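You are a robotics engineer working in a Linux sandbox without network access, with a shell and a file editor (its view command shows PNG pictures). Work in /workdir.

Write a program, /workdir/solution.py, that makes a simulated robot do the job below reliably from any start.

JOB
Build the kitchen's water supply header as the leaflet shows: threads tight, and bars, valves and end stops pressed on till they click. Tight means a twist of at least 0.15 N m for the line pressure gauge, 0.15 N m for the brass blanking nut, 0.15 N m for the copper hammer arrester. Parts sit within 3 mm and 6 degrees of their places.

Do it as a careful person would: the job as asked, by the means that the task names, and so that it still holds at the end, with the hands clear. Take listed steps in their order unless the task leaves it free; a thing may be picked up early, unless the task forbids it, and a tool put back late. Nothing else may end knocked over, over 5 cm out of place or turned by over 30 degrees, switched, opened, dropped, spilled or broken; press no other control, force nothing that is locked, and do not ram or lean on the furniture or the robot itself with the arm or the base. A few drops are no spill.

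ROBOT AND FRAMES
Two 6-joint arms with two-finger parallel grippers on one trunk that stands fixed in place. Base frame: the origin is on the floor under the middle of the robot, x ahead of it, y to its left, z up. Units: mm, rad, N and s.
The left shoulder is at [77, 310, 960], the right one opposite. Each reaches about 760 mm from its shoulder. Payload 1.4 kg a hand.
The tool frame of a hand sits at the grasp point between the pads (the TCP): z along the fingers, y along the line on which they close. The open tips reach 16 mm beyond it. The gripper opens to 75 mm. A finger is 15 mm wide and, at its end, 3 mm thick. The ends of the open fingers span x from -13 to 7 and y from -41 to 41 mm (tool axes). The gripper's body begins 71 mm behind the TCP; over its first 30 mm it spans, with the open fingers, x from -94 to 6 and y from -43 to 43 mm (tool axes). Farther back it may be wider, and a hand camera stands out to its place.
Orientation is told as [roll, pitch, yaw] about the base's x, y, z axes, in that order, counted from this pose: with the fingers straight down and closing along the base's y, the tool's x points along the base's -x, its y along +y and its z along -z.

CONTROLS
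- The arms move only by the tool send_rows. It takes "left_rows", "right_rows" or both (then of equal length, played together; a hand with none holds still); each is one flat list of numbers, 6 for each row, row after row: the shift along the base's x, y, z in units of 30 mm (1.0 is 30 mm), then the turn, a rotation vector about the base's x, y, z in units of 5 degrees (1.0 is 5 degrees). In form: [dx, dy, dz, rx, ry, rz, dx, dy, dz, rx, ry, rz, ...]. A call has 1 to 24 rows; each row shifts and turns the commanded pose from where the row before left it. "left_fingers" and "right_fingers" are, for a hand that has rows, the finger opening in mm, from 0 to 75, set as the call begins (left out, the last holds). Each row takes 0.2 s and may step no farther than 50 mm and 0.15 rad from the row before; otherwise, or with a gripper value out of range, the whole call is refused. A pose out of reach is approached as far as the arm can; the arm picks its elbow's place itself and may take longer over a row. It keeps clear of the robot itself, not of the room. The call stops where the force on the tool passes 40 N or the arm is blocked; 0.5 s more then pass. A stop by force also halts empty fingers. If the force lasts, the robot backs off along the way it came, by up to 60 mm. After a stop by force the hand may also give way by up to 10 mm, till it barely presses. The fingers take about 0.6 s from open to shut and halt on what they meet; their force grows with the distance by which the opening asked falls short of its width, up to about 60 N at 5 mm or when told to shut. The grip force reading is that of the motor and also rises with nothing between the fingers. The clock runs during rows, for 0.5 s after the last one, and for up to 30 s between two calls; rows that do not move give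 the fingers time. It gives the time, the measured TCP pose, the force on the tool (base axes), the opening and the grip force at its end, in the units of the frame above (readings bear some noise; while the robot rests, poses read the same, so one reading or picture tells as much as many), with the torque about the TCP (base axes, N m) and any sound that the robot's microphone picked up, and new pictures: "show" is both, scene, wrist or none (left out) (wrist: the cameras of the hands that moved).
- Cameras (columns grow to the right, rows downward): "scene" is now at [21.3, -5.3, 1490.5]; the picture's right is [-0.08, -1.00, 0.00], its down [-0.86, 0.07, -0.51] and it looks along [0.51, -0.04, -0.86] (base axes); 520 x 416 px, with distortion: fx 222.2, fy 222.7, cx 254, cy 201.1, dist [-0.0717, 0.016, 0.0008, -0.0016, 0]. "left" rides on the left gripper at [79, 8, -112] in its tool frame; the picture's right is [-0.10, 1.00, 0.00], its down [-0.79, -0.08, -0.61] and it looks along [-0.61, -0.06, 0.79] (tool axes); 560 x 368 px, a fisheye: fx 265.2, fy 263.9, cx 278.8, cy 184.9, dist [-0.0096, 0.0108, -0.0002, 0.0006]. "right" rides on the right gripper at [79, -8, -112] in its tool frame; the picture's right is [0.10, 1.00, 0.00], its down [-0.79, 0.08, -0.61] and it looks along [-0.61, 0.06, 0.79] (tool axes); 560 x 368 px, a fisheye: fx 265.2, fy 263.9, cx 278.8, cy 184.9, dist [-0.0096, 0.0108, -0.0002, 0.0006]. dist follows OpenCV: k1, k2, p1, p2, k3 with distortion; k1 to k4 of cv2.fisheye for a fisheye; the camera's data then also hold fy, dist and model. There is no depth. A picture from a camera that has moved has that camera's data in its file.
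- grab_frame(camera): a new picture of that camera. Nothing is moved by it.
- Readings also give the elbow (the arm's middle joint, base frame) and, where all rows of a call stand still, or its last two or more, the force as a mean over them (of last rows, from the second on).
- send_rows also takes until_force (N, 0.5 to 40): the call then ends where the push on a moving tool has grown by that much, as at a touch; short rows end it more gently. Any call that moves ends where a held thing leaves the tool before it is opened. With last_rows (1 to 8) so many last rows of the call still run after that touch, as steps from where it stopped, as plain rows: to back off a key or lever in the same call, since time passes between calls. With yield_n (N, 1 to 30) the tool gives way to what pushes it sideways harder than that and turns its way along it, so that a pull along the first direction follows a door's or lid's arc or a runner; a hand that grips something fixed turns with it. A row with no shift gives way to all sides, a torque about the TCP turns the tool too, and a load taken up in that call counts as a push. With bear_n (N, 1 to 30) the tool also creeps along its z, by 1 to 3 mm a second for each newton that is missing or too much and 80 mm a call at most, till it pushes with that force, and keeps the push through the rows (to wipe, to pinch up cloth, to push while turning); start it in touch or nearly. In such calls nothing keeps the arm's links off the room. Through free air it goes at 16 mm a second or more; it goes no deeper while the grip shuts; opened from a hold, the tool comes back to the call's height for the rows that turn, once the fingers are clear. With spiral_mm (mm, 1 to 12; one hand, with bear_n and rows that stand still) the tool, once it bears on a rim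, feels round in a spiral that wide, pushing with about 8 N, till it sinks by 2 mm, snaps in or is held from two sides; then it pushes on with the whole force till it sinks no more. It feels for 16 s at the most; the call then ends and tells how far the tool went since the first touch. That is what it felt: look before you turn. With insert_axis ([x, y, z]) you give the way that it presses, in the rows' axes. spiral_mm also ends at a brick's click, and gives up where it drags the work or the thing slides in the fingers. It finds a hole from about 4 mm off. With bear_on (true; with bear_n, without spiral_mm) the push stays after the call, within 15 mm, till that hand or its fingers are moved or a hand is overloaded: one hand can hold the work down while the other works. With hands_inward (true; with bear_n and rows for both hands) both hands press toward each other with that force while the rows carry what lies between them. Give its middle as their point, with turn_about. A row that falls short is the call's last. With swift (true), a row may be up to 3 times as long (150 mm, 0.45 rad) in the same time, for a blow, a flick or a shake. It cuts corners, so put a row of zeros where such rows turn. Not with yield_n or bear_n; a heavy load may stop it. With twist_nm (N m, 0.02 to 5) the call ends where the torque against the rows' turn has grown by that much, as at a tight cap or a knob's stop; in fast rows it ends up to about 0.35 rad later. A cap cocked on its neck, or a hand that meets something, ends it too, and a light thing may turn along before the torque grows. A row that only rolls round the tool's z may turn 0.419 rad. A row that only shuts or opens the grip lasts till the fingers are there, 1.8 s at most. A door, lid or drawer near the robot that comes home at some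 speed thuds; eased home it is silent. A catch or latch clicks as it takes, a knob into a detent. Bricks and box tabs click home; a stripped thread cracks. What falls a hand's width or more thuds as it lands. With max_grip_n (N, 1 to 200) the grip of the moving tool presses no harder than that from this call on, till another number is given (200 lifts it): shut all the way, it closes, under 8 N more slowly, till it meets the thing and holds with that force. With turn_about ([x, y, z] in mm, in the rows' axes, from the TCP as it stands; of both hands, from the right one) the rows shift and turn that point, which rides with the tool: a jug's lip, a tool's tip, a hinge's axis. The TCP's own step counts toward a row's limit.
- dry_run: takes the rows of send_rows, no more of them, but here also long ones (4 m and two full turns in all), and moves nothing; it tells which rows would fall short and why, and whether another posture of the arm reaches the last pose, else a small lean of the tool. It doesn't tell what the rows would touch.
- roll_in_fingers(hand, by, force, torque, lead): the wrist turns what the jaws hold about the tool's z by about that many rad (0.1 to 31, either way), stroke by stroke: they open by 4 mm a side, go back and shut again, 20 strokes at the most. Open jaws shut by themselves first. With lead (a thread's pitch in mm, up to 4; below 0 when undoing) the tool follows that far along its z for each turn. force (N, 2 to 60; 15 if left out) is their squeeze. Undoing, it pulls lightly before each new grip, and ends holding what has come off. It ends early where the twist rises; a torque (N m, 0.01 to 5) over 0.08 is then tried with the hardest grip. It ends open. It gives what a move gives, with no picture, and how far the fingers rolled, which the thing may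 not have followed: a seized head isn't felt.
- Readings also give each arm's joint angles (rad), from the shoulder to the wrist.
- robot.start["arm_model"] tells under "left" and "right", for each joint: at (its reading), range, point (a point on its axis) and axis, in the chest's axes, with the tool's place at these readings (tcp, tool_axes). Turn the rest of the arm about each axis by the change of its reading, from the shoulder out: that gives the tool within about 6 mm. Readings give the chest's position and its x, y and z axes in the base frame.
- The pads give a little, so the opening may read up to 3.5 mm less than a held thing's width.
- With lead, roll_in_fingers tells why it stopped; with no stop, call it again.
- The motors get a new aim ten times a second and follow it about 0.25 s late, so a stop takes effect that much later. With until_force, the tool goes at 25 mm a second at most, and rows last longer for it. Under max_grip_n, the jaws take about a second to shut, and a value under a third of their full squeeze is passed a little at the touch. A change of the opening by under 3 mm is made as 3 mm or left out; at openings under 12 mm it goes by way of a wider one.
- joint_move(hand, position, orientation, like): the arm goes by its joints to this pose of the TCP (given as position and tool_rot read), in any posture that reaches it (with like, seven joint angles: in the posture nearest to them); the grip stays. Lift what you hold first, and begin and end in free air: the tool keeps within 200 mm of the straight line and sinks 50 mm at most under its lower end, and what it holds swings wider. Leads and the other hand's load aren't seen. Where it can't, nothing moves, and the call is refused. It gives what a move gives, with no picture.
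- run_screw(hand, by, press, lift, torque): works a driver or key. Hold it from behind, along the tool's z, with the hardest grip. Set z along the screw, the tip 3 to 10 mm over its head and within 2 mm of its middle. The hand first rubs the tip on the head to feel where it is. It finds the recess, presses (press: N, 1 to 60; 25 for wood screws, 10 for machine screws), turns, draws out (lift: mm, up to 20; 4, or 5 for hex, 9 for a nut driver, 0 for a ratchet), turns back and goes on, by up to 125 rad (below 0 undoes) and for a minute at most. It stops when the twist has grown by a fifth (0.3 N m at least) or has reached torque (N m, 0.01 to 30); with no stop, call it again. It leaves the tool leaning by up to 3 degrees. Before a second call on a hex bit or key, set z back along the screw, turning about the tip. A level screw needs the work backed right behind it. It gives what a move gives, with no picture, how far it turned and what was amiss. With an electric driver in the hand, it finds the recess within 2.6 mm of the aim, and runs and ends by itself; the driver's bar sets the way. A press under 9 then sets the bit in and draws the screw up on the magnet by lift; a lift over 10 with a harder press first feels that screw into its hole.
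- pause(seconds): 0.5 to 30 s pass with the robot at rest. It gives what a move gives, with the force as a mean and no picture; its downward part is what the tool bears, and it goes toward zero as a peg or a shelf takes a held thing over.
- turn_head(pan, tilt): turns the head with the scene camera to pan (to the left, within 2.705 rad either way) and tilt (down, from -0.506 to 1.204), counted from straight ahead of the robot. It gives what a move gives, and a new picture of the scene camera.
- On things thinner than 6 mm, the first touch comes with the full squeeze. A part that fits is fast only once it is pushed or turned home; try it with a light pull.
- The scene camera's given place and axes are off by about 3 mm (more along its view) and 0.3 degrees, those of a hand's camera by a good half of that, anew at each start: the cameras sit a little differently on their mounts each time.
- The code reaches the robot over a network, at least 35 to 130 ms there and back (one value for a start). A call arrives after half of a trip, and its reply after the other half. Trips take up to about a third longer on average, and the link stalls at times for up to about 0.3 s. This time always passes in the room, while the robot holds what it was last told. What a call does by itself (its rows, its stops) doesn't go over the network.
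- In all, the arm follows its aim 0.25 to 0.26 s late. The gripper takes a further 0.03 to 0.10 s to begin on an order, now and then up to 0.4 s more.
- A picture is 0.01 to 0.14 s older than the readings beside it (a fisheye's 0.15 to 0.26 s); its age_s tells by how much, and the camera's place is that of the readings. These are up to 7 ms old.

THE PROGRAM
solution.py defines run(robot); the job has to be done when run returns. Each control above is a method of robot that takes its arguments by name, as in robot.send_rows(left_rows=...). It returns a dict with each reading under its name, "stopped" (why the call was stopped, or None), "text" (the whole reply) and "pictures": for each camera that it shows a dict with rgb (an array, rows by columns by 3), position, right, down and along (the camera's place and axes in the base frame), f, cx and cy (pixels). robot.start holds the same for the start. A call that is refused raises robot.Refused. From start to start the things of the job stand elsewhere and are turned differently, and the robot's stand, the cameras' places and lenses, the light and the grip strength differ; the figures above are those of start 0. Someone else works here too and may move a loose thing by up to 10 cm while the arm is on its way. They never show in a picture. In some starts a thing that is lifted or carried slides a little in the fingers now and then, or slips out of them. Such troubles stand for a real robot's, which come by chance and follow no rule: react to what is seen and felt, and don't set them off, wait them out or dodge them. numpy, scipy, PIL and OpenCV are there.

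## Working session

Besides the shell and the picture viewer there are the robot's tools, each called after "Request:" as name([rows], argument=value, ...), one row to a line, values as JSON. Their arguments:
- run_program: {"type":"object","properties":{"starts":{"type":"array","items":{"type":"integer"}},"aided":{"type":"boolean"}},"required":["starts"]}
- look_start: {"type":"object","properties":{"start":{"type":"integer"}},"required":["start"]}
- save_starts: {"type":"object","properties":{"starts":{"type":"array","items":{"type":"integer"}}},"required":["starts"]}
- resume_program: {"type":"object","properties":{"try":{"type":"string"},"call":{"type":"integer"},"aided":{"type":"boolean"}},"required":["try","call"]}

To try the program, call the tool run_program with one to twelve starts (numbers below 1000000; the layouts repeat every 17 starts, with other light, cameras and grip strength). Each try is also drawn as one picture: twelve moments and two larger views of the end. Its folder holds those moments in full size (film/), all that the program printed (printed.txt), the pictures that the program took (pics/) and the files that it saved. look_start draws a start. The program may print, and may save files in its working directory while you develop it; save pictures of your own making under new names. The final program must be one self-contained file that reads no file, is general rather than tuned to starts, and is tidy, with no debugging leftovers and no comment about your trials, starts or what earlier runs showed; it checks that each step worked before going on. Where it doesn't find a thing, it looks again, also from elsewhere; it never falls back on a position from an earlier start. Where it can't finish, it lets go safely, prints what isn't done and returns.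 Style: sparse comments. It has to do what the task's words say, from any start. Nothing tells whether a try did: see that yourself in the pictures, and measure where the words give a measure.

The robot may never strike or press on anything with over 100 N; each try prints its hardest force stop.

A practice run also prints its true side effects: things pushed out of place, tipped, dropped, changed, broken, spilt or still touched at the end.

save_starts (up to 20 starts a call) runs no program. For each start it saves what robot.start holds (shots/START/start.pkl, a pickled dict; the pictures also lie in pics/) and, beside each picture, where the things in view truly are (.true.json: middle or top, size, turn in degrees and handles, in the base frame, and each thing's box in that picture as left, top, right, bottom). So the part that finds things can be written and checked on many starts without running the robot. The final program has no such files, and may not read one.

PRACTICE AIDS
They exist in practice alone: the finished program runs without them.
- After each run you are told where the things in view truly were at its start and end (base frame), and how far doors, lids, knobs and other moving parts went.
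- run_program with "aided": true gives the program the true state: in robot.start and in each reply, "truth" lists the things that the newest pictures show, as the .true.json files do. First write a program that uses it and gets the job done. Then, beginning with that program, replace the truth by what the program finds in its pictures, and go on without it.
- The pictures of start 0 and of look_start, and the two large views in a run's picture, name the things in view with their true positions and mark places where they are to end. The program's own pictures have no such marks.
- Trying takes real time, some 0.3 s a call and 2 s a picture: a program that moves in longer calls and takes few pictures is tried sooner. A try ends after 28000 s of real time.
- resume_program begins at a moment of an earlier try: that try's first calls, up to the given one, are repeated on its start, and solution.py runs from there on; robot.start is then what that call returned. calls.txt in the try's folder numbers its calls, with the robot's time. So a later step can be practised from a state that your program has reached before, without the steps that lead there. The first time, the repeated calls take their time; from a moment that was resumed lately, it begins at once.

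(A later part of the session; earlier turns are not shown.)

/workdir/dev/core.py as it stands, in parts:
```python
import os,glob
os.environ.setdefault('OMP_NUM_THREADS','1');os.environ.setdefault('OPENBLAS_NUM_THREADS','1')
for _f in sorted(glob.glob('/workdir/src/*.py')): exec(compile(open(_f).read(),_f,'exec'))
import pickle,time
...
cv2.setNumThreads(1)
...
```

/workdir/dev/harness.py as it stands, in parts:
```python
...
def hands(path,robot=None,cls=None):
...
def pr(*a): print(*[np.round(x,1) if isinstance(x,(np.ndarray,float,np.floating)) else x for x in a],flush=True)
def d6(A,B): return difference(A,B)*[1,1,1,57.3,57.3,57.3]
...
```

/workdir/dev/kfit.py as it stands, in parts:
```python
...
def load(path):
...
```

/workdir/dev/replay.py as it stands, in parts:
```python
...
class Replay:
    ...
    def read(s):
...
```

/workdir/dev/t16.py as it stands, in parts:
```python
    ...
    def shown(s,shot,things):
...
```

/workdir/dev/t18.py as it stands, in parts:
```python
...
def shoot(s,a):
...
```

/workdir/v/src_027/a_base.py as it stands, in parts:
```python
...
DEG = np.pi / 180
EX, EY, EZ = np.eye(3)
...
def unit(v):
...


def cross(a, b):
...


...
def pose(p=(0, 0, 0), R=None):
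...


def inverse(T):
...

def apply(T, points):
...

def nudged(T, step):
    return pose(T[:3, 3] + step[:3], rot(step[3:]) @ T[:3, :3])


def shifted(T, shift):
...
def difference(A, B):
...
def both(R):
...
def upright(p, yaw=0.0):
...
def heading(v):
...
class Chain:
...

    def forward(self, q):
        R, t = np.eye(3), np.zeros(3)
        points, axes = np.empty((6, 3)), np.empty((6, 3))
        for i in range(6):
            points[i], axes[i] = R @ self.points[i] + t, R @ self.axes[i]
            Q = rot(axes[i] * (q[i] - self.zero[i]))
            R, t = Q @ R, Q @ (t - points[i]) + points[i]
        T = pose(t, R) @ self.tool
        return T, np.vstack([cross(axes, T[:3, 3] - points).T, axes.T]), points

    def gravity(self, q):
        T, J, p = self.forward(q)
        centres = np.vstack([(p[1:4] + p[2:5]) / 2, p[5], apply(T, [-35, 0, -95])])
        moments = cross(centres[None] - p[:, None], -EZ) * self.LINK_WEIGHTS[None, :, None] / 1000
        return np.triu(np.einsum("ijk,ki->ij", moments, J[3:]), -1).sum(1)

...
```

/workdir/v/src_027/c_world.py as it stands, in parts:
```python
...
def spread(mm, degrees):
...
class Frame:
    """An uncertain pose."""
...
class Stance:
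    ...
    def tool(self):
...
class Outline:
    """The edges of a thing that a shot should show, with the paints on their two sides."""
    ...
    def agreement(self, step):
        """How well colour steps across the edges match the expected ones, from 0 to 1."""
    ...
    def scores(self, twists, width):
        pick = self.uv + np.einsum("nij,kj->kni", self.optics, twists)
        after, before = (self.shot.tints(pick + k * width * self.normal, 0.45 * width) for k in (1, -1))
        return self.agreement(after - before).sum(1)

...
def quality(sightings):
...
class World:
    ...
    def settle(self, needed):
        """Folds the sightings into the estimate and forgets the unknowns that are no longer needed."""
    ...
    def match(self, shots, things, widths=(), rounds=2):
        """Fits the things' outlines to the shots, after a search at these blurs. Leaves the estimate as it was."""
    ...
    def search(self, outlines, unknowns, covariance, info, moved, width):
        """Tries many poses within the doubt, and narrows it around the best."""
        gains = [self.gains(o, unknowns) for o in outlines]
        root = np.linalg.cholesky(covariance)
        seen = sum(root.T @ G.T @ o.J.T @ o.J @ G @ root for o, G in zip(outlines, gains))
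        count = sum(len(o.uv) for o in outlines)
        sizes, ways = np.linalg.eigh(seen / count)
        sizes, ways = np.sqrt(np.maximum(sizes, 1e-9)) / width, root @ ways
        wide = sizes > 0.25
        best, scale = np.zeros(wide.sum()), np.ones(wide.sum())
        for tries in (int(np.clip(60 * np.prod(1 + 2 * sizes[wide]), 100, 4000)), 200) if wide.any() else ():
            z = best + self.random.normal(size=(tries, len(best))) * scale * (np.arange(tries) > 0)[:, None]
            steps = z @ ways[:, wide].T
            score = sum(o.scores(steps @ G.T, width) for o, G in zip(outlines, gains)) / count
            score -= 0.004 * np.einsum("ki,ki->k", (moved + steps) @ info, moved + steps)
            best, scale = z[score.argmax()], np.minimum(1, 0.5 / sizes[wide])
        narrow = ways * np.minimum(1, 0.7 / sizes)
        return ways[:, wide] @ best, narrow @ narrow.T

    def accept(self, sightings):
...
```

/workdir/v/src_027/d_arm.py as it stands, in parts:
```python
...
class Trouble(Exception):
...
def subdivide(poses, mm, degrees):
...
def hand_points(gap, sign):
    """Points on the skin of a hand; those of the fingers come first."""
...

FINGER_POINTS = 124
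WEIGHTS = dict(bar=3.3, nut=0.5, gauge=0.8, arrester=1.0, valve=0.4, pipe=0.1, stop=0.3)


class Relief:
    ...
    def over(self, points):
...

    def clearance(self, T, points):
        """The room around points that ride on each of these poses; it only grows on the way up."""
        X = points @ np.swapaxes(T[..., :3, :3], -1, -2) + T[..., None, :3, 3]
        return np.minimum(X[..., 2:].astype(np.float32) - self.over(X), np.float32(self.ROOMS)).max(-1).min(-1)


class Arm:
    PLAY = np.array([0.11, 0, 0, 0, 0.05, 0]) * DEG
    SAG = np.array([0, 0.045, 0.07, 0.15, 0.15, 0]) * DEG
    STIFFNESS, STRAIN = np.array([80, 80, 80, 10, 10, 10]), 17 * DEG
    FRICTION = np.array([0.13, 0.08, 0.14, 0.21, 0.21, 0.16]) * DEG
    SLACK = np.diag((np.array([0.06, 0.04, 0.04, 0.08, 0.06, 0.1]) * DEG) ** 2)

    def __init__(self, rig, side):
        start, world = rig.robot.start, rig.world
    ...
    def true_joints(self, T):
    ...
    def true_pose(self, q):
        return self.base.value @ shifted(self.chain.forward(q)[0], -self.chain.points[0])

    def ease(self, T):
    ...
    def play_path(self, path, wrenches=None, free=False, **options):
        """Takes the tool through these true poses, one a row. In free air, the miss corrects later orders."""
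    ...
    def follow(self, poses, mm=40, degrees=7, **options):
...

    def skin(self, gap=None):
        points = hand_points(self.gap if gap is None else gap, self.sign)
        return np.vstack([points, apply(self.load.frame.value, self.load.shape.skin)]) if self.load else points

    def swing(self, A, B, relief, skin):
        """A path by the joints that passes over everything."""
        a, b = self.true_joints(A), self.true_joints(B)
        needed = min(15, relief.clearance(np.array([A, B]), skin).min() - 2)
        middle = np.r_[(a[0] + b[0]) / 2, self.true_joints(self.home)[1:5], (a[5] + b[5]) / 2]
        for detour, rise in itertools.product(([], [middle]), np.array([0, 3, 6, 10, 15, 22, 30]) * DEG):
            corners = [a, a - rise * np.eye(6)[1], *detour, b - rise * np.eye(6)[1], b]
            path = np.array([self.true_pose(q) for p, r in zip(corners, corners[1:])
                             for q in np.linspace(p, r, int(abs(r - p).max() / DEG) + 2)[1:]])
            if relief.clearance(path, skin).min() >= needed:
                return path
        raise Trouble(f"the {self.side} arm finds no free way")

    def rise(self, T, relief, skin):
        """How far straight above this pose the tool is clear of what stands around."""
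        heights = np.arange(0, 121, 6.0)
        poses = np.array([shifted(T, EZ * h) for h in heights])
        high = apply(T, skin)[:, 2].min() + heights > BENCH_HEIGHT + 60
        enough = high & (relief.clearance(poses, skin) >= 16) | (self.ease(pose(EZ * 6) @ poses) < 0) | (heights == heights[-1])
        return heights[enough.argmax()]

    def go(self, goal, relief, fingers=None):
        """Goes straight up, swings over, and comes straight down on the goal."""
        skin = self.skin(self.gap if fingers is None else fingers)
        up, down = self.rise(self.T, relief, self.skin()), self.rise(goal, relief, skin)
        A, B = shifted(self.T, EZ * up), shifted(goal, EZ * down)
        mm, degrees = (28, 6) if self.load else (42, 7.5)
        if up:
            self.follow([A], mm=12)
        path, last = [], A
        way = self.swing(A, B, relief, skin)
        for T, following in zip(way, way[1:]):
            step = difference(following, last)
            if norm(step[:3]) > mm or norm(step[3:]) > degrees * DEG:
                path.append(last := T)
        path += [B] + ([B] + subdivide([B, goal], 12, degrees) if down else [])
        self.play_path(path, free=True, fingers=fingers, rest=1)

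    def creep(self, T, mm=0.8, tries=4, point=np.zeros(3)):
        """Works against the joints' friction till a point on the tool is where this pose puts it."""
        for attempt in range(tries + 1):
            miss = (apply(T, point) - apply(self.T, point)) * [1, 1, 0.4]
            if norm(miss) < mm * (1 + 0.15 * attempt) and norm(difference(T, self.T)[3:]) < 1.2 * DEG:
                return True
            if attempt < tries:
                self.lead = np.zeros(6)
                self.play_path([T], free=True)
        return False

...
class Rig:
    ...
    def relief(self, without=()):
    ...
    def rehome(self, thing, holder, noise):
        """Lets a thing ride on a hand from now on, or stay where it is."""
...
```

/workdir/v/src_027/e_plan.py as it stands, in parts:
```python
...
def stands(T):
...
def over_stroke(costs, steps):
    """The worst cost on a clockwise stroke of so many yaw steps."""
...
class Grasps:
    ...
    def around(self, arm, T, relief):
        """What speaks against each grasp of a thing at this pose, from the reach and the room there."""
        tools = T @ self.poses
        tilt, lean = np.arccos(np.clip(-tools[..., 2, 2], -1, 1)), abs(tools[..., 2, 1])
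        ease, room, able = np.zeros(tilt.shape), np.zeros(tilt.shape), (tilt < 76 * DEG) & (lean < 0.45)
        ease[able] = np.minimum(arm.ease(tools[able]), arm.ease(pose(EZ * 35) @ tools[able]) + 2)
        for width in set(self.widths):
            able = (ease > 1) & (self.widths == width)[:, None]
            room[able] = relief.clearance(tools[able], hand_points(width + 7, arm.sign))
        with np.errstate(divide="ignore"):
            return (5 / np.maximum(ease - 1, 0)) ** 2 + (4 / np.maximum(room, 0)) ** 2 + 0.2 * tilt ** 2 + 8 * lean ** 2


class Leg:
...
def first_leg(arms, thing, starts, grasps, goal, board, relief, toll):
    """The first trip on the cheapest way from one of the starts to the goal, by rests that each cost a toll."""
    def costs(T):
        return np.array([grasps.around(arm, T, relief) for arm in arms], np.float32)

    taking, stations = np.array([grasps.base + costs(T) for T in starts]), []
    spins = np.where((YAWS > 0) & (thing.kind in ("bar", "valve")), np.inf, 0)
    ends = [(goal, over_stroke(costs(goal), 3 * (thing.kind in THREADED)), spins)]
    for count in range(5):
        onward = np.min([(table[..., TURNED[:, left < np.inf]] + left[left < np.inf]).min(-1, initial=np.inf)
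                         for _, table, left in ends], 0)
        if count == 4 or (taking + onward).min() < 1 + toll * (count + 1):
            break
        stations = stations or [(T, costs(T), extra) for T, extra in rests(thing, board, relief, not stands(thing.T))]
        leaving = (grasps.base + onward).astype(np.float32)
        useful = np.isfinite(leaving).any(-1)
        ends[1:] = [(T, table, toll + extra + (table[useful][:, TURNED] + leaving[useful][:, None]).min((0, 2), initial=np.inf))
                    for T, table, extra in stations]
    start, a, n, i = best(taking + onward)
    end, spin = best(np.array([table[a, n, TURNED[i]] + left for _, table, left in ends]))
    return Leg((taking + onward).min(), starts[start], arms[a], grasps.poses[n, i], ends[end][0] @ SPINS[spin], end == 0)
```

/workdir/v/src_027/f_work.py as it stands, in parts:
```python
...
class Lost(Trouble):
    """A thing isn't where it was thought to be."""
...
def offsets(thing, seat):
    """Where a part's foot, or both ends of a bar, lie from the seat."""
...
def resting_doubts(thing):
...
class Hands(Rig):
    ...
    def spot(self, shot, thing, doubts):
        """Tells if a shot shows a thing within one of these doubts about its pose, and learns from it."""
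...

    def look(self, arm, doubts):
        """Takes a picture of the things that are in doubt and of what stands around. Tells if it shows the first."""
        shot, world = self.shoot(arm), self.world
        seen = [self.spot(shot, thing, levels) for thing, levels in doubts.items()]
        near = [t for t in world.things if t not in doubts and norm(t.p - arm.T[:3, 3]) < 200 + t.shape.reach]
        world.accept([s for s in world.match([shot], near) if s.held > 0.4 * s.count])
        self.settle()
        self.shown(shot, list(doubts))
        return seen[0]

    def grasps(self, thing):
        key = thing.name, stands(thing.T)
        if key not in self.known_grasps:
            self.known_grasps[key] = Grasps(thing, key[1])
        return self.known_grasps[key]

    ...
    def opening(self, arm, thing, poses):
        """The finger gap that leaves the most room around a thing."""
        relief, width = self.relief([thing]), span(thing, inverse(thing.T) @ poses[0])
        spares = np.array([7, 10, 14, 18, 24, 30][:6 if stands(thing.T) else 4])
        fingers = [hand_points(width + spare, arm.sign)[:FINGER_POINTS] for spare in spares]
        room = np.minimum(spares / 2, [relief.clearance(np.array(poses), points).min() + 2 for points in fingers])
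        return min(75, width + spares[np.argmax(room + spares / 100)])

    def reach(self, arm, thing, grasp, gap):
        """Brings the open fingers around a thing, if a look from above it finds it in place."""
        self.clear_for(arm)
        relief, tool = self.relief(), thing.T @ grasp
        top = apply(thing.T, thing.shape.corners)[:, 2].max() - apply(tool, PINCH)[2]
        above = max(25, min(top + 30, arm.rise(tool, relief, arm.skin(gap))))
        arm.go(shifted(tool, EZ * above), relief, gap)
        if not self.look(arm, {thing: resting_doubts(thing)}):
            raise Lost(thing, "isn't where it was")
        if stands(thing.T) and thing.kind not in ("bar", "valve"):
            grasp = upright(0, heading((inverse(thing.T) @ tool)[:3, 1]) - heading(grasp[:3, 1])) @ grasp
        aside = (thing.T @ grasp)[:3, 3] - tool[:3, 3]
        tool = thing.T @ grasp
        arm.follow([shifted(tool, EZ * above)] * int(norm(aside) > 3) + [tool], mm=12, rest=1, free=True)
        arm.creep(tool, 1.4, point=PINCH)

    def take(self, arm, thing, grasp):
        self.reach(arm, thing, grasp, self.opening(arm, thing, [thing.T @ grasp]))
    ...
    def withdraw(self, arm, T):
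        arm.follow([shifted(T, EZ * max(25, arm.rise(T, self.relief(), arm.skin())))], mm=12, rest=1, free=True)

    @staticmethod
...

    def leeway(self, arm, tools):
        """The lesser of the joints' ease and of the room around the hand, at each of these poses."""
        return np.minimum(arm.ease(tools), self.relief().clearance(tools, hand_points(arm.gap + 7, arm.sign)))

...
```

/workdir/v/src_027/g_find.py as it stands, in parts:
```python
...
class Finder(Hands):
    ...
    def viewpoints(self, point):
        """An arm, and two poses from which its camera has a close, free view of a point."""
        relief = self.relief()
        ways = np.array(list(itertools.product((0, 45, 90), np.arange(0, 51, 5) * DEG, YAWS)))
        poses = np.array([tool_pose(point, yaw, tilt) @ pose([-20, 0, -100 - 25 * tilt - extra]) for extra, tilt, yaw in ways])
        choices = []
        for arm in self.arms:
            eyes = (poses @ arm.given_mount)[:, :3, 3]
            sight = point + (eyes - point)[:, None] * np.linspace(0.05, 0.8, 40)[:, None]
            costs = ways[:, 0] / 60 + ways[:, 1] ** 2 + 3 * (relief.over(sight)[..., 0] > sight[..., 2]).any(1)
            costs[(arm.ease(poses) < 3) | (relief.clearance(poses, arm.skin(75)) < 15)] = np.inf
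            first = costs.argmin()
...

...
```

```bash
cd /workdir/dev; ls -la ../v/cam_*; cat > t19.py <<'E'
from harness import *
from scipy.optimize import least_squares
D,A=pickle.load(open(sys.argv[1],'rb'));side=sys.argv[2]
ch,off,base,mount,given=A[side];D=[d for d in D if d['side']==side and d['Q']>.5]
def model(x,d,extra):
    c=copy.copy(ch);c.points=ch.points.copy();c.tool=ch.tool.copy();q=d['bent']+x[:6]*DEG;e=x[18:]
    if extra=='len':
        c.points[2:,0]+=e[0];c.tool[0,3]+=e[0];c.points[3:,2]+=e[1];c.tool[2,3]+=e[1];c.points[4:,2]+=e[2];c.tool[2,3]+=e[2]
    if extra=='scale':q=q+e*(q-ch.SQUARE)/100
    if extra=='sag':q=q+e*.1*DEG*ch.gravity(q)
    T=nudged(pose(ch.points[0]),x[6:12]*[1,1,1,DEG,DEG,DEG])@shifted(c.forward(q)[0],-ch.points[0])
    return T@nudged(given,x[12:18]*[1,1,1,DEG,DEG,DEG])
for extra in ('','len','scale','sag'):
  for loose in (1,10):
    sg=np.r_[np.array([1,1,1,3,2,3,6,5,3,.4,.7,.3])*loose,2,2,2,.2,.2,.2,[20]*6]
    def res(x):return np.r_[np.ravel([d6(d['C'],model(x,d,extra))/[1,1,1,.2,.2,.2] for d in D]),x/sg]
    r=least_squares(res,np.zeros(24));x=r.x
    pr(extra,loose,'cost',r.cost*2,len(D)*6,x[:6],x[6:12],x[12:18],x[18:] if extra else '')
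    if not extra and loose==10:
        for d in D:pr('   ',d['n'],d['q']/DEG,d['C'][:3,3].round(),d6(d['C'],model(x,d,extra)),round(d['Q']*100))
E
timeout 500 python3 t12.py 027_start99 600 | tail -1;  python3 t19.py ../v/cam_027_start99.pkl right | cut -c1-210
```

```text
-rw-r--r-- 1 agent agent  21852 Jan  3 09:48 ../v/cam_022_start40.pkl
-rw-r--r-- 1 agent agent  21846 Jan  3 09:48 ../v/cam_022_start48.pkl
-rw-r--r-- 1 agent agent  21852 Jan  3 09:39 ../v/cam_024_start57.pkl
-rw-r--r-- 1 agent agent  20522 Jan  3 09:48 ../v/cam_025_start67.pkl
-rw-r--r-- 1 agent agent  19204 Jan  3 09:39 ../v/cam_025_start69.pkl
-rw-r--r-- 1 agent agent  25809 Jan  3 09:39 ../v/cam_025_start74.pkl
-rw-r--r-- 1 agent agent  22511 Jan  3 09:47 ../v/cam_025_start80.pkl
-rw-r--r-- 1 agent agent 127023 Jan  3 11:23 ../v/cam_027_start90.pkl
-rw-r--r-- 1 agent agent  73644 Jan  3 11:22 ../v/cam_027_start91.pkl
-rw-r--r-- 1 agent agent 155750 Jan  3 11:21 ../v/cam_027_start94.pkl
-rw-r--r-- 1 agent agent 168802 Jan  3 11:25 ../v/cam_027_start97.pkl
-rw-r--r-- 1 agent agent 104870 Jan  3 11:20 ../v/cam_027_start99.pkl
027_start99 73 [array([ 0.2,  0. ,  0.3, -0.4, -0.1,  4. ]), array([-0.4,  0.3, -2.5,  6.7, -1.8, -3.8])]
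 1 cost 231.3 222 [-0.3  0.8 -1.9  5.6 -1.6 -3.6] [ 9.2 -5.6 -5.9 -0.  -0.6 -0. ] [-1.3  2.5  1.3 -0.1 -0.1 -0.1] 
 10 cost 209.9 222 [-0.3  0.8 -2.5  6.2 -1.6 -3.7] [ 8.8 -5.5 -8.7 -0.  -0.6 -0. ] [-1.5  2.4  1.3 -0.1 -0.1 -0.1] 
    26 [29.  46.9 50.4 54.9 89.5 -1.2] [ 433. -126.  998.] [ 2.1 -2.   0.2  0.2 -0.  -0. ] 76
    28 [ 25.7  54.3  48.9  34.   72.6 -19. ] [ 524. -125.  930.] [ 0.1 -0.9 -0.9  0.1 -0.1 -0. ] 78
    30 [ 32.8  57.4  49.5  27.8 117.7  31.1] [483. -19. 899.] [-1.3 -1.6  0.5 -0.  -0.   0. ] 73
    32 [36.4 54.9 56.7 24.1 98.4 12.4] [455. -24. 895.] [ 3.4 -3.   1.7  0.1 -0.2 -0.1] 75
    34 [33.6 38.7 73.8 58.2 90.4 -7.6] [ 363. -149.  985.] [ 3.2 -1.4  0.8  0.  -0.3 -0.1] 72
    36 [  4.8  30.9  86.6  25.5  77.4 -17.7] [ 455. -311.  946.] [ 0.4 -0.9  0.1 -0.1 -0.2 -0.2] 73
    38 [  6.4  33.8  79.8  36.7 108.6  35.8] [ 444. -223.  957.] [-1.6  1.1 -0.3  0.1 -0.2  0. ] 75
    40 [ 4.8 31.3 81.5 57.7 92.1  8.2] [ 366. -278. 1004.] [-0.4  1.1  0.3 -0.  -0.2 -0. ] 71
    42 [ 12.2  22.2 100.6  53.2  91.4  40.3] [ 308. -185.  991.] [-1.8  0.9 -0.2  0.  -0.2 -0.1] 72
    44 [ -3.4  22.7  99.4  49.6  88.9 -29.7] [ 341. -391.  983.] [ 1.1  1.3  0.2  0.1 -0.  -0. ] 69
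    52 [  6.3  24.  104.4  47.5  91.7   9.4] [ 304. -274.  966.] [-1.8  0.6  1.   0.3 -0.1 -0.1] 70
    54 [  0.3  11.8 117.2  50.5  71.9 -96.6] [ 394. -396.  941.] [ 2.8  2.4 -0.9  0.  -0.3 -0.1] 72
    106 [-12.1  51.   68.8  50.   47.2 -78.8] [ 529. -455.  854.] [ 3.2  1.7  0.9 -0.2 -0.  -0.2] 69
    113 [ 43.6  53.9  60.5  36.4 130.6  58.2] [398.  57. 869.] [ 1.2  0.6 -0.1  0.   0.   0.1] 73
    117 [ 43.   54.6  60.9  34.8 127.8  56.9] [400.  56. 865.] [ 0.5  0.4  0.6  0.  -0.1  0.2] 73
    120 [ 42.4  54.1  58.2  38.  127.8  56.8] [403.  54. 878.] [ 1.   0.7 -0.3  0.  -0.   0.1] 74
    126 [ 42.8  54.6  60.7  34.8 127.4  56.6] [400.  55. 866.] [ 0.7  0.1  0.9 -0.  -0.1  0.1] 73
    129 [ 42.7  54.2  58.2  38.1 127.6  56.7] [400.  55. 878.] [ 1.3  0.6  0.   0.  -0.   0.1] 74
    132 [ 42.7  55.3  62.2  33.2 127.3  56.4] [399.  53. 854.] [ 1.3 -0.4  0.7  0.   0.1  0.1] 71
    134 [ 42.9  54.8  62.8  32.5 127.4  56.7] [399.  54. 853.] [ 1.  -0.6 -1.  -0.1  0.2  0.1] 71
    142 [ 42.8  53.   61.   35.3 127.5  56.3] [400.  54. 877.] [ 1.5 -0.2  0.4 -0.  -0.   0. ] 71
    166 [ 24.9  62.7  45.8  22.4  64.7 -21.1] [ 563. -107.  872.] [-2.1  1.  -0.5 -0.1  0.1  0.1] 70
    187 [ 24.6  64.5  50.5  15.9  64.9 -20.6] [ 564. -110.  836.] [-1.3 -0.5 -0.6  0.   0.1  0. ] 61
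    196 [ 25.   62.2  47.8  21.   65.  -21.1] [ 562. -109.  867.] [-0.9 -0.1 -0.7 -0.1  0.1 -0. ] 67
    215 [ 24.6  64.9  50.7  15.2  65.  -20.9] [ 564. -110.  832.] [-1.4 -0.2 -0.  -0.  -0.1 -0. ] 64
    232 [ 24.7  64.2  52.2  14.1  64.7 -20.7] [ 563. -109.  832.] [-0.8 -0.3  0.1  0.1 -0.1  0. ] 64
    241 [ 24.8  63.8  44.5  22.8  64.7 -21.1] [ 563. -106.  869.] [-4.1  1.8 -0.1 -0.4 -0.  -0.1] 70
    260 [ 24.5  64.8  51.1  15.2  65.  -20.7] [ 563. -110.  831.] [-1.1 -0.3 -0.2  0.1 -0.   0. ] 62
    269 [ 24.9  62.2  47.6  21.   64.8 -21. ] [ 562. -108.  869.] [-1.5  0.6 -0.5 -0.1  0.1  0. ] 69
    288 [ 24.5  65.   51.   14.8  64.7 -20.9] [ 564. -110.  830.] [-1.6 -0.2  0.  -0.  -0.1 -0. ] 63
    291 [ 34.7  53.5  45.4  38.4 106.6  22.6] [451. -24. 953.] [-0.6 -1.4  0.1 -0.   0.1  0.1] 70
    293 [ 21.1  50.8  54.7  31.8  65.1 -25.8] [ 541. -163.  929.] [ 1.4  0.1 -1.2  0.1 -0.1 -0.1] 67
    295 [ 24.8  63.2  47.2  20.4  64.7 -21.1] [ 564. -109.  861.] [-1.8  0.2 -0.4 -0.1  0.2 -0.1] 67
    314 [ 24.6  65.1  51.3  14.2  65.  -20.7] [ 564. -110.  828.] [-1.6 -0.5  0.3 -0.1  0.1 -0.1] 63
    317 [ 34.9  53.5  46.1  37.9 106.9  22.5] [450. -23. 950.] [-0.2 -1.2  0.2 -0.1  0.2  0. ] 70
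    319 [ 21.1  50.6  55.1  31.1  64.8 -25.9] [ 541. -162.  929.] [ 1.6  0.7 -1.3 -0.  -0.1 -0.1] 67
    321 [ 24.7  63.8  45.4  21.5  64.6 -21.1] [ 566. -109.  864.] [-2.  -0.3 -0.1 -0.1  0.2 -0.1] 68
len 1 cost 161.5 222 [-0.4  0.8 -1.5  5.1 -1.6 -3.7] [11.  -2.8 -4.1 -0.  -0.6 -0. ] [ 0.6  1.7  3.8 -0.2 -0.1 -0.1] [-2.5 -2.5  6.3  0.   0.   0. ]
len 10 cost 145.0 222 [-0.4  0.7 -1.8  5.6 -1.6 -3.7] [11.1 -2.9 -7.6 -0.  -0.6 -0. ] [ 0.3  1.8  3.5 -0.2 -0.1 -0. ] [-1.7 -1.8  6.3  0.   0.   0. ]
scale 1 cost 181.4 222 [-0.3  0.7 -2.3  5.8 -1.6 -3.8] [ 7.8 -4.  -3.4  0.  -0.5 -0. ] [-0.1  2.   2.  -0.2 -0.1 -0.1] [-0.7 -0.8 -0.8 -1.   0.  -0.3]
scale 10 cost 162.6 222 [-0.3  0.9 -2.9  6.5 -1.6 -3.8] [ 7.2 -4.1 -6.3  0.  -0.6 -0. ] [-0.3  2.   2.  -0.2 -0.1 -0. ] [-0.8 -0.6 -0.5 -1.   0.  -0.3]
sag 1 cost 202.8 222 [-0.4  1.1 -2.3  5.1 -1.6 -3.7] [ 9.1 -4.6 -3.6  0.1 -0.6 -0. ] [-0.8  2.3  2.1 -0.1 -0.2 -0.1] [ 0.  -0.2  1.2  4.   1.4  0.4]
sag 10 cost 180.5 222 [-0.4  1.2 -4.2  5.7 -1.6 -3.7] [ 9.1 -4.5 -6.1  0.1 -0.7 -0. ] [-0.9  2.3  2.2 -0.1 -0.2 -0. ] [-0.  -0.4  4.1  1.1  2.1  0.8]
```

```bash
cd /workdir/dev; cat > t20.py <<'E'
from harness import *
def fk(ch,q,E):
    M=np.eye(4)
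    for i in range(6):
        P=pose(ch.points[i]);M=M@P@pose(E[i,:3],rot(E[i,3:]*DEG))@pose(R=rot(ch.axes[i]*(q[i]-ch.zero[i])))@inverse(P)
    return M@ch.tool
for f in sys.argv[1:]:
  D0,A=pickle.load(open(f,'rb'))
  for side in A:
    ch,off,base,mount,given=A[side];D=[d for d in D0 if d['side']==side and d['Q']>.55]
    def model(x,d):
        q=d['bent']+x[:6]*DEG+x[54:60]*(d['bent']-ch.SQUARE)/100+x[60:66]*.1*DEG*ch.gravity(d['bent'])
        return nudged(pose(ch.points[0]),x[6:12]*[1,1,1,DEG,DEG,DEG])@shifted(fk(ch,q,x[18:54].reshape(6,6)),-ch.points[0])@nudged(given,x[12:18]*[1,1,1,DEG,DEG,DEG])
    res=lambda x:np.ravel([d6(d['C'],model(x,d))/[1,1,1,.2,.2,.2] for d in D])
    x=np.zeros(66);x[:6]=off/DEG;r=res(x);J=np.array([(res(x+.01*e)-r)/.01 for e in np.eye(66)]).T
    sg=np.r_[1,1,1,3,2,3,6,5,3,.4,.7,.3,2,2,2,.2,.2,.2,[20]*48]
    def cost(S):
        M=np.vstack([J[:,S],np.diag(1/sg[S])]);b=-np.r_[r,x[S]/sg[S]];s=np.linalg.lstsq(M,b,rcond=None)[0];return ((M@s-b)**2).sum(),s+x[S]
    S=list(range(18));txt='%s %s n=%d cost %.0f off %s'%(f[-11:-4],side,len(D),cost(S)[0],cost(S)[1][:6].round(1))
    for k in range(3):
        c=sorted((cost(S+[i])[0],i) for i in range(18,66) if i not in S);i=c[0][1];S.append(i)
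        txt+=' | %s %.1f ->%.0f'%('j%d%s'%((i-18)//6+1,'xyzRPY'[(i-18)%6]) if i<54 else 'scale%d'%(i-53) if i<60 else 'sag%d'%(i-59),cost(S)[1][-1],c[0][0])
    print(txt)
E
python3 t20.py ../v/cam_027_start9[9014].pkl ../v/cam_027_start97.pkl
```

```text
start90 left n=59 cost 210 off [ 0.7  0.3  0.7 -0.1  3.3  1.5] | scale5 -0.7 ->202 | j6z 4.6 ->197 | j3Y 0.2 ->192
start90 right n=36 cost 102 off [ 0.1 -0.8  0.5 -1.1 -0.3  1.9] | sag4 1.8 ->98 | sag5 4.4 ->93 | scale6 -0.1 ->91
start91 left n=19 cost 38 off [-0.3  0.5 -0.3  0.2 -0.8 -6. ] | j6Y -5.9 ->35 | j5x 1.1 ->32 | j6P -0.4 ->28
start91 right n=35 cost 93 off [ 0.1  0.3  0.2  3.4  0.1 -2.1] | j3x -2.2 ->79 | j1x 14.5 ->73 | j2R -0.2 ->68
start94 left n=50 cost 100 off [-0.4  0.1  0.1  1.9 -0.3  2.9] | sag5 7.9 ->93 | j5P 0.8 ->90 | scale6 -0.2 ->88
start94 right n=66 cost 85 off [-0.  -0.2 -0.2 -2.  -2.2 -2. ] | scale1 0.2 ->82 | j1x -8.3 ->80 | j6z -2.4 ->78
start99 left n=36 cost 497 off [ 0.2  0.3 -0.1 -0.2 -0.1  4. ] | scale1 0.3 ->491 | j2R -0.3 ->483 | j4Y -0.5 ->469
start99 right n=37 cost 232 off [-0.3  0.8 -2.   5.7 -1.6 -3.6] | j5z 5.9 ->172 | j5P 2.6 ->153 | scale3 -0.5 ->145
start97 left n=55 cost 148 off [-0.2  0.1 -0.3  2.1 -0.6  0.4] | scale5 -0.5 ->124 | scale4 -0.4 ->108 | j4x 3.2 ->105
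start97 right n=72 cost 135 off [ 0.1  0.2 -0.6  0.7  0.9 -3.2] | scale4 -0.4 ->123 | scale1 0.3 ->116 | scale5 -0.3 ->111
```

```bash
cd /workdir/dev; python3 t19.py ../v/cam_027_start99.pkl left | cut -c1-150 | sed -n 2,38p | awk '{$2=$3=$4=$5=$6=$7="";print}' | cut -c1-90; sed -n 1,8p ../runs/027_start99/log.txt | cut -c1-330; grep "look .* bar" ../runs/027_start99/log.txt | cut -c1-170 | sed -n '1p;5,7p;15,20p'
```

```text
10       -0.1 -0.3 -0.1 4. ] [-2.9 3.6 0.7 0.1 -1. -0. ] [-3. -0.4 2.5 -0.1 0.1 0. ]
5       -10.7] [ 432. 193. 1014.] [ 0.1 0.3 -0.4 -0. -0.1 0. ] 73
7       -36.2] [522. 222. 928.] [-0.1 0.1 -0.1 0.1 -0. 0.1] 72
9       16.2] [483. 117. 908.] [-0.6 0.6 1. -0.1 -0. -0.2] 76
11       [459. 118. 914.] [ 0.3 0.7 -0.3 -0.1 -0. -0. ] 67
13       -28.1] [360. 246. 981.] [ 0.1 -0.3 -0.6 0.1 -0.2 -0.1] 65
15       [478. 434. 944.] [-0.7 -0.2 -0.5 0. -0.1 0.1] 69
17       14.1] [465. 348. 956.] [-0.3 -1.2 -0.3 -0.2 -0.1 -0.1] 68
19       [ 388. 400. 1004.] [ 0.6 -0.9 0.3 0. -0.1 -0. ] 69
21       [329. 308. 991.] [-0.7 -0.7 -1.3 -0.2 -0.2 0.1] 68
23       ] [363. 515. 984.] [ 0.6 0.5 -1.2 -0.4 0.1 -0. ] 65
47       [397. 126. 979.] [ 1. -0.6 0.9 -0.2 -0.1 -0.1] 72
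49       -110.7] [533. 202. 959.] [ 1.2 0.7 -1.2 -0. -0.1 -0.1] 76
57       2.8] [495. 241. 919.] [ 0.2 -0.4 0.4 -0.2 0.1 -0.2] 70
59       -50. ] [546. 375. 903.] [ 0.5 0.4 -0.2 -0. -0. 0. ] 71
61       -5.5] [304. 318. 965.] [-0.9 -0.7 -0.3 0. 0. 0.2] 63
63       107. ] [396. 202. 950.] [ 0.2 -1.4 0.6 -0.3 -0.1 -0.1] 69
65       48.4] [468. 320. 866.] [ 0.3 -1.9 -0.1 -0.1 0. -0.2] 70
73       [ 431. 453. 1038.] [ 0.2 -0.5 0.9 0. 0.1 0. ] 67
75       43.2] [ 469. 323. 1021.] [-2.1 12. 4.7 2.5 0.1 1.7] 55
77       [582. 379. 972.] [ 1.5 -0.2 0.8 -0.1 -0.2 -0.2] 62
79       ] [446. 439. 960.] [ 0.2 -0.7 0.3 -0.1 -0. 0.2] 68
81       46.1] [462. 323. 870.] [ 0. -1. -0.3 -0.5 0.1 -0.1] 70
87       [507. 129. 877.] [-0.5 -1.9 -0. 0.1 0.1 -0.2] 71
92       [507. 130. 855.] [-0. -0.2 0. 0.1 0.1 0.1] 70
94       [506. 129. 851.] [-0. 0.1 -1. 0.1 0.2 0. ] 69
103       [506. 128. 882.] [-0.3 -0.5 0. 0.1 0. 0.1] 64
145       -57.6] [588. 364. 808.] [ 0.8 -1.2 -0.7 0.1 0.2 -0.1] 58
151       9.1] [494. 49. 858.] [-0.5 -1.1 -0.3 -0.1 0.1 -0.4] 63
158       8.2] [496. 53. 847.] [ 0.1 0.2 -0.6 0. 0. -0.1] 62
160       -31.6] [565. 143. 853.] [ 0.9 0.3 0.4 0.2 -0. 0.1] 61
191       22.5] [450. 21. 951.] [-0.4 -0.1 -0.4 -0.1 0. -0.1] 66
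193       -27.4] [522. 169. 955.] [-0.5 0.4 -0.5 0.1 0.2 0.1] 66
236       22.7] [446. 23. 948.] [-0.5 -0.4 0.5 -0.1 0. -0.2] 66
238       -27.3] [521. 167. 951.] [-0.3 -0.1 -0.6 0.1 0. 0.1] 65
264       22.2] [451. 25. 947.] [-0.5 -0.4 0.5 -0.1 0.1 -0.1] 65
266       -27.3] [523. 168. 947.] [-0.1 0.5 -0.2 0. 0. 0.1] 66
  #3 t=3.2 flat board [72, 12, 7]
  #3 t=3.2 flat tray [59, 34, 33]
  #3 t=3.2 flat tray [17, 59, 13]
board 73; tray 72; red bar 70; arrester 69; stop 4; stop 67; stop 66; stop 65; stop 66; tray 68; blue bar 63; red valve 8; blue valve 71; blue valve 71; red valve 72; blue valve 76; red pipe 60; blue pipe 61; blue pipe 58; red pipe 65; blue pipe 65;   #49 t=92.8 examine gauge [452.1 123.8 739.4] [0. 0. 1.] 26 76 53 0
  #54 t=112.6 examine red valve [ 385.3 -278.8  763.7] [-0.6  0.8 -0.2] 5 74 108 0
  #59 t=127.9 examine nut [650.  237.3 739.3] [-0.  0.  1.] 7 65 50 5
  #63 t=140.5 examine stop [386.4 307.9 752.4] [-1.   0.1  0. ] 7 68 55 25
== checkpoint stock at call 63 t=140.5 cpu 59
  #65 look red bar q [68] [554.6 442.8 750.1] [-0.4 -0.  -1.8] err [-2.2 -1.1 -0.2] tilt 0
  #94 look red bar q [60] [633.9  48.  770.1] [ -0.1   0.3 -90.3] inhand [-29.9  -1.1  40.6] (71, 41) err [-4.  -1.1 -1.1] tilt 0
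  #103 look red bar q [61] [633.9  48.  765.9] [ -0.6   0.8 -90.3] err [-3.9 -2.1 -0.4] tilt 0
  #106 look blue bar q [68] [ 533.7 -320.   749.6] [0.6 0.1 1.6] err [-5.  -1.1 -0.6] tilt 0
  #142 look blue bar q [70] [533.7  48.6 766. ] [ -0.6   0.7 -90.2] err [-4.1 -1.5 -0.3] tilt 0
```

```bash
cd /workdir; cat > up.py <<'E'
import re
def sub(f,a,b,n=1):
    p='/workdir/src/'+f+'.py';s=open(p).read()
    assert s.count(a)>=1,(f,a[:60])
    assert n==0 or s.count(a)==n,(f,a[:60],s.count(a))
    open(p,'w').write(s.replace(a,b))
def between(f,a,b,new):
    """replace from a (inclusive) up to b (exclusive)"""
    p='/workdir/src/'+f+'.py';s=open(p).read()
    assert s.count(a)==1,(f,a,s.count(a))
    i=s.index(a);j=s.index(b,i+1) if b else len(s)
    open(p,'w').write(s[:i]+new+s[j:])
E
python3 - <<'E'
from up import *
between('a_base','    def forward(self, q):','    def gravity','''    def forward(self, q):
        """The tool's pose, its slopes against the joints and the joints' places, for one set of angles or many."""
        angles, K = (q - self.zero)[..., None, None], cross(np.eye(3), self.axes[:, None])
        M = np.zeros(q.shape + (4, 4)) + np.eye(4)
        M[..., :3, :3] += np.sin(angles) * K + (1 - np.cos(angles)) * (K @ K)
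        M[..., :3, 3] = self.points - (M[..., :3, :3] @ self.points[..., None])[..., 0]
        for i in range(1, 6):
            M[..., i, :, :] = M[..., i - 1, :, :] @ M[..., i, :, :]
        points = (M[..., :3, :3] @ self.points[..., None])[..., 0] + M[..., :3, 3]
        axes = (M[..., :3, :3] @ self.axes[..., None])[..., 0]
        T = M[..., 5, :, :] @ self.tool
        return T, np.swapaxes(np.concatenate([cross(axes, T[..., None, :3, 3] - points), axes], -1), -1, -2), points

''')
sub('a_base','''def nudged(T, step):''','''def carried(poses, points):
    return points @ np.swapaxes(poses[..., :3, :3], -1, -2) + poses[..., None, :3, 3]


def nudged(T, step):''')
between('d_arm','    def clearance(self, T, points):','class Arm:','''    def clearance(self, points):
        """The room around each set of points; it only grows on the way up."""
        return np.minimum(points[..., 2:].astype(np.float32) - self.over(points), np.float32(self.ROOMS)).max(-1).min(-1)


''')
sub('d_arm','''FINGER_POINTS = 124
''','''FINGER_POINTS = 124
UNDERSIDE = np.vstack([RING[::2] * 30 - EZ * 20, RING[::5] * 15 - EZ * 33, -EZ * 36])
''')
sub('d_arm','''        return self.base.value @ shifted(self.chain.forward(q)[0], -self.chain.points[0])
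''','''        return self.base.value @ pose(-self.chain.points[0]) @ self.chain.forward(q)[0]
''')
between('d_arm','    def skin(self, gap=None):','    def creep(','''    def skin(self, gap=None):
        points = hand_points(self.gap if gap is None else gap, self.sign)
        return np.vstack([points, apply(self.load.frame.value, self.load.shape.skin)]) if self.load else points

    def room(self, T, relief, skin):
        """The room around the hand's skin, the wrist's motors and the forearm, at each of these poses."""
        joints = apply(self.base.value, self.chain.forward(self.true_joints(T))[2] - self.chain.points[0])
        centres = joints[..., 4, :], joints[..., 3, :], 0.7 * joints[..., 3, :] + 0.3 * joints[..., 2, :]
        return relief.clearance(np.concatenate([carried(T, skin)] + [c[..., None, :] + UNDERSIDE for c in centres], -2))

    def way_out(self, T, relief, skin, least=0):
        """Poses from this one to where all is clear around the tool: straight up, and back where the reach ends."""
        slants = np.outer((0, 0.4, -0.4, 1, -1, 2, -2, 5, -5), unit(cross(EZ, T[:3, 1])))
        path, room, ease = [T], self.room(T, relief, skin), self.ease(T)
        while len(path) < 16:
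            high = self.load or apply(path[-1], skin)[:, 2].min() > BENCH_HEIGHT + 60
            if high and room >= 16 and len(path) > least:
                break
            poses = np.array([shifted(path[-1], 9 * way) for way in unit(EZ + slants)])
            rooms, eases = self.room(poses, relief, skin), self.ease(poses)
            able = np.flatnonzero((eases >= min(ease, 0)) & (rooms >= min(room, 6) - 0.5))
            if not len(able):
                break
            path, room, ease = path + [poses[able[0]]], rooms[able[0]], eases[able[0]]
        return path

    def swing(self, A, B, relief, skin):
        """A path by the joints that passes over everything; a load is carried low, lest it fall far."""
        a, b = self.true_joints(A), self.true_joints(B)
        middle = np.r_[(a[0] + b[0]) / 2, self.true_joints(self.home)[1:5], (a[5] + b[5]) / 2]
        lifts = np.arange(-15 if self.load else 0, 28)
        at_ends = self.room(np.array([A, B]), relief, skin).min() - 2

        def lifted(q, lift):
            q = q + lift[..., None] * np.array([0, -1.2, 0, 1.2, 0, 0]) * DEG
            q[..., 3] = np.clip(q[..., 3], min(a[3], b[3], -78 * DEG), max(a[3], b[3], 78 * DEG))
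            return self.true_pose(q)

        for needed, corners in itertools.product((15, 5), ([a, b], [a, middle, b])):
            line = np.vstack([np.linspace(p, r, int(norm((r - p) * [70, 60, 50, 30, 25, 25])) + 2) for p, r in zip(corners, corners[1:])])
            blocked = self.room(lifted(line[:, None], lifts), relief, skin) < min(needed, at_ends)
            if not blocked[:, -1].any():
                floor = np.where(blocked, lifts + 1, lifts[0]).max(1)
                floor[[0, -1]], steps = 0, np.arange(len(line))
                lift = (floor - 0.8 * np.maximum(abs(steps[:, None] - steps) - 1, 0)).max(1)
                return subdivide([A, *lifted(line, lift), B], 9, 3)
        raise Trouble(f"the {self.side} arm finds no free way")

    def go(self, goal, relief, fingers=None):
        """Rises clear, swings over, and comes down on the goal."""
        skin = self.skin(self.gap if fingers is None else fingers)
        up, down = self.way_out(self.T, relief, self.skin()), self.way_out(goal, relief, skin)
        if len(up) > 1:
            self.play_path(up[1:])
        mm, degrees = (22, 6) if self.load else (40, 7.5)
        way, path = self.swing(up[-1], down[-1], relief, skin), up[-1:]
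        for T, following in zip(way, way[1:]):
            step = difference(following, path[-1])
            if norm(step[:3]) > mm or norm(step[3:]) > degrees * DEG:
                path.append(T)
        self.play_path(path[1:] + down[-1:] + down[::-1], free=True, fingers=fingers, rest=1)

''')
sub('e_plan','room[able] = relief.clearance(tools[able], hand_points(width + 7, arm.sign))','room[able] = arm.room(tools[able], relief, hand_points(width + 7, arm.sign))')
sub('e_plan','''    ends = [(goal, over_stroke(costs(goal), 3 * (thing.kind in THREADED)), spins)]
''','''    # Only from the front does the hand's camera tell well how a valve's lever is turned.
    blind = (thing.kind == "valve") & (unit((grasps.poses @ arms[0].given_mount)[..., :2, 3])[..., 0] < 0.55)
    ends = [(goal, over_stroke(costs(goal), 3 * (thing.kind in THREADED)) + 30 * blind, spins)]
''')
sub('f_work','[relief.clearance(np.array(poses), points).min() + 2 for points in fingers]','[relief.clearance(carried(np.array(poses), points)).min() + 2 for points in fingers]')
sub('g_find','(relief.clearance(poses, arm.skin(75)) < 15)','(arm.room(poses, relief, arm.skin(75)) < 15)')
between('f_work','''        top = apply(thing.T, thing.shape.corners)''','''        arm.creep(tool, 1.4''','''        top = apply(thing.T, thing.shape.corners)[:, 2].max() - apply(tool, PINCH)[2]
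        way = np.array(arm.way_out(tool, relief, arm.skin(gap), 3)[:max(4, int(top / 9) + 5)])
        arm.go(way[-1], relief, gap)
        if not self.look(arm, {thing: resting_doubts(thing)}):
            raise Lost(thing, "isn't where it was")
        if stands(thing.T) and thing.kind not in ("bar", "valve"):
            grasp = upright(0, heading((inverse(thing.T) @ tool)[:3, 1]) - heading(grasp[:3, 1])) @ grasp
        way = [shifted(thing.T @ grasp, T[:3, 3] - tool[:3, 3]) for T in way[::-1]]
        tool = way[-1]
        if self.leeway(arm, tool, [thing]) < -1:
            raise Trouble(f"the {thing.name} has to be taken another way")
        arm.play_path(subdivide([arm.T, way[0]], 12, 6) + way[1:], rest=1, free=True)
''')
sub('f_work','''        arm.follow([shifted(T, EZ * max(25, arm.rise(T, self.relief(), arm.skin())))], mm=12, rest=1, free=True)
''','''        way = arm.way_out(T, self.relief(), arm.skin(), 3)
        arm.play_path(way[1:] or way, rest=1, free=True)
''')
sub('f_work','''    def leeway(self, arm, tools):''','''    def leeway(self, arm, tools, without=()):''')
sub('f_work','''self.relief().clearance(tools, hand_points(arm.gap + 7, arm.sign)))''','''arm.room(tools, self.relief(without), hand_points(arm.gap + 7 * arm.shut, arm.sign)))''')
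sub('c_world','''        return self.agreement(after - before).sum(1)''','''        return self.agreement(after - before)''')
sub('c_world','''score = sum(o.scores(steps @ G.T, width) for o, G''','''score = sum(o.scores(steps @ G.T, width).sum(1) for o, G''')
between('f_work','    def look(self, arm, doubts):','    def grasps(','''    def find_lever(self, shot, thing):
        """Turns a valve about its axis where a shot shows its lever elsewhere than expected."""
        T, scenery, spins, scores = thing.frame.value, self.world.scenery(shot), np.arange(-12, 13) * 4 * DEG, []
        for spin in spins:
            thing.frame.value = T @ upright(0, spin)
            outline = Outline(shot, thing, scenery, 2)
            black = (outline.paints == PAINT["black"]).any(0)
            scores.append((outline.scores(np.zeros((1, 6)), 2.5)[0] - 0.3) @ black if black.any() else 0)
        thing.frame.value = T
        self.trace("lever", thing, spins[np.argmax(scores)] / DEG, max(scores), max(scores[11:14]))
        if max(scores) > max(scores[11:14]) + 4:
            turn = both(thing.T[:3, :3])
            self.rehome(thing, thing.holder, turn @ spread(0.3, [0.5, 0.5, 5]) @ turn.T)
            thing.frame.value = thing.frame.value @ upright(0, spins[np.argmax(scores)])
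            self.world.accept(self.world.match([shot], [thing], (3, 1.5)))

    def get_bearings(self, shot, near):
        """Learns from the things around. Where they fit badly, the arm has strayed from its model and is placed anew."""
        arm, world = shot.arm, self.world
        found, base = world.match([shot], near), arm.base
        if quality(found) < 0.52:
            arm.base = world.add(Frame(base.value), spread(4, 0.1), [(base, np.eye(6))])
            again = world.match([shot], near, (6, 3, 1.5))
            self.trace("bearings", arm, round(100 * quality(found)), round(100 * quality(again)), sum(s.count for s in again))
            if quality(again) > max(quality(found) + 0.1, 0.5):
                found = again
            else:
                arm.base = base
        world.accept([s for s in found if s.held > 0.4 * s.count])

    def look(self, arm, doubts):
        """Takes a picture of the things that are in doubt and of what stands around. Tells if it shows the first."""
        shot = self.shoot(arm)
        self.get_bearings(shot, [t for t in self.world.things if t not in doubts and norm(t.p - arm.T[:3, 3]) < 200 + t.shape.reach])
        seen = [self.spot(shot, thing, levels) for thing, levels in doubts.items()]
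        for thing in itertools.compress(doubts, seen):
            if thing.kind == "valve":
                self.find_lever(shot, thing)
        self.settle()
        self.shown(shot, list(doubts))
        return seen[0]

''')
E
cd dev; python3 - <<'E'
from harness import *
import importlib.util
job=hands('027_start94/ck_18.pkl');c=job.left.chain
ns={};exec(open('/workdir/v/src_027/a_base.py').read(),ns)
q=np.random.rand(5,6)
for x,y in zip(c.forward(q),zip(*[ns['Chain'].forward(c,k) for k in q])):print(abs(x-np.array(y)).max())
import timeit;print(timeit.timeit(lambda:c.forward(q[0]),number=1000),timeit.timeit(lambda:ns['Chain'].forward(c,q[0]),number=1000))
a=job.left;r=job.relief()
for q in ([19.48,46.7,89.32,41.88,72.02,44.92],[23.2,55.98,66.52,64.11,83.42,52.08],[18.62,45.38,90.41,42.4,70.07,44.69]):
    print(a.room(a.true_pose(np.array(q)*DEG+a.offsets.value),r,np.array([[0,0,-150.]])))
E
```

```text
2.2737367544323206e-13
2.4868995751603507e-13
4.547473508864641e-13
0.07213620500260731 0.1452704520052066
6.0
4.5890503
10.0
```

```bash
cd /workdir; python3 - <<'E'
from up import *
sub('d_arm','UNDERSIDE = np.vstack([RING[::2] * 30 - EZ * 20, RING[::5] * 15 - EZ * 33, -EZ * 36])','UNDERSIDE = np.vstack([RING * 36 - EZ * 31, RING[::3] * 19 - EZ * 40, -EZ * 42])')
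E
cd dev; (timeout 560 python3 t5.py 027_start97/ck_stock.pkl 027_start94/ck_stock.pkl -f > ../v/o1.txt 2>&1 &  timeout 560 python3 t5.py 027_start99/ck_stock.pkl 027_start90/ck_stock.pkl -f > ../v/o2.txt 2>&1; wait); cat ../v/o1.txt ../v/o2.txt | cut -c1-330
```

```text
== 027_start97/ck_stock.pkl [588.98  -1.29 757.47]
nut  l c1.7 h17 (-57, 55)>(0, 55) stroke r 90 (70, 55) h20 0.4
gauge  r c0.4 h39 (32, 35)>(50, 35) stroke r 120 (80, 35) h39 0.2
red valve  rL c11.1 h29E (-3, 16)>(90, 0) rL c6.2 h57 (0, 38)>(150, -52) l c0.5 h40 (30, 45)>(-30, 45) FLIP lU c0.5 h46 (-20, 45)>(-20, 45) 12.2
blue valve  rL c11.4 h29E (-1, 37)>(90, 40) lL c6.0 h57 (0, 38)>(-130, -52) l c0.3 h40 (-60, 25)>(-20, 25) FLIP lU c0.3 h46 (-20, 30)>(-20, 30) 14.3
arrester  l c2.6 h45 (5, 25)>(0, 25) r c0.4 h45 (40, 45)>(40, 45) stroke r 90 (70, 55) h60 1.6
== 027_start94/ck_stock.pkl [584.43  51.21 757.4 ]
nut  l c1.7 h17 (-70, 45)>(-10, 45) stroke r 60 (60, 55) h20 0.4
gauge  l c0.3 h39 (90, 35)>(-20, 35) stroke r 120 (90, 45) h39 0.2
red valve  r c2.6 h40 (86, 5)>(-10, 5) l c0.5 h40 (-30, 40)>(-20, 40) 4.7
red valve  r c2.7 h40 (46, 20)>(-30, 20) l c0.4 h40 (-10, 40)>(-20, 40) FLIP lU c12.6 h-1 (-80, 75)>(60, -15, 10) lL c6.0 h60 (-120, -38)>(10, 52) l c0.4 h40 (-100, 40)>(-20, 40) 14.5
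blue valve  r c2.6 h40 (55, 45)>(0, 45) l c0.2 h40 (10, 20)>(-20, 20) FLIP lU c10.8 h2 (-90, 75)>(30, -15) lL c6.0 h57 (30, 38)>(-140, -52) l c0.2 h40 (-60, 20)>(-10, 20) 14.8
arrester  l c1.8 h60 (-29, 55)>(0, 55) stroke r 90 (70, 60) h60 0.2
stop  lL c8.3 h15 (0, 38)>(-30, 38) rL c2.0 h13 (-30, -15)>(30, 75) 3.1
== 027_start99/ck_stock.pkl [584.53  48.16 757.59]
nut  l c5.3 h24 (-62, 50)>(-10, 50) stroke r 60 (60, 50) h17 2.5
gauge  r c0.3 h39 (15, 35)>(50, 35) stroke r 120 (90, 45) h39 0.2
red valve  r c2.8 h40 (53, 25)>(-10, 25) l c0.5 h40 (10, 45)>(-20, 45) 1.6
red valve  rL c4.2 h50 (-53, -25)>(120, 52) l c0.5 h40 (-110, 40)>(10, 40) FLIP lU c0.4 h46 (-20, 45)>(-20, 45) 6.1
blue valve  r c2.7 h40 (63, 45)>(20, 45) l c0.2 h40 (30, 20)>(-20, 20) FLIP lU c10.9 h2 (-90, 75)>(30, -15) lL c6.0 h57 (30, 38)>(-120, -52) l c0.2 h40 (-40, 20)>(-10, 20) 15.6
arrester  l c2.0 h75 (-13, 60)>(0, 60) stroke r 90 (70, 55) h60 0.2
stop  lL c2.3 h19 (-7, 22)>(90, -68) 0.4
== 027_start90/ck_stock.pkl [537.86  99.52 757.41]
nut  l c1.5 h17 (24, 40)>(-10, 40) stroke l 90 (20, 45) h17 0.3
gauge  l c0.2 h39 (41, 25)>(-30, 25) stroke l 120 (30, 35) h39 0.2
red valve  r c2.5 h40 (-84, 0)>(120, 0) l c0.3 h40 (-80, 30)>(-20, 30) 1.8
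red valve  rL c4.6 h56 (35, 30, -10)>(160, -60) l c0.3 h40 (-110, 25)>(10, 25) FLIP lU c0.3 h46 (-10, 30)>(-10, 30) 7.3
blue valve  r c2.4 h40 (56, 25)>(0, 25) l c0.2 h40 (30, 10)>(-10, 10) FLIP lU c11.5 h-1 (-90, 60)>(60, -30) lL c5.9 h59 (-120, -30)>(20, 60) l c0.2 h40 (-80, 10)>(-10, 10) 15.7
arrester  l c0.4 h45 (10, 40)>(0, 40) stroke r 90 (80, 55) h45 0.2
```

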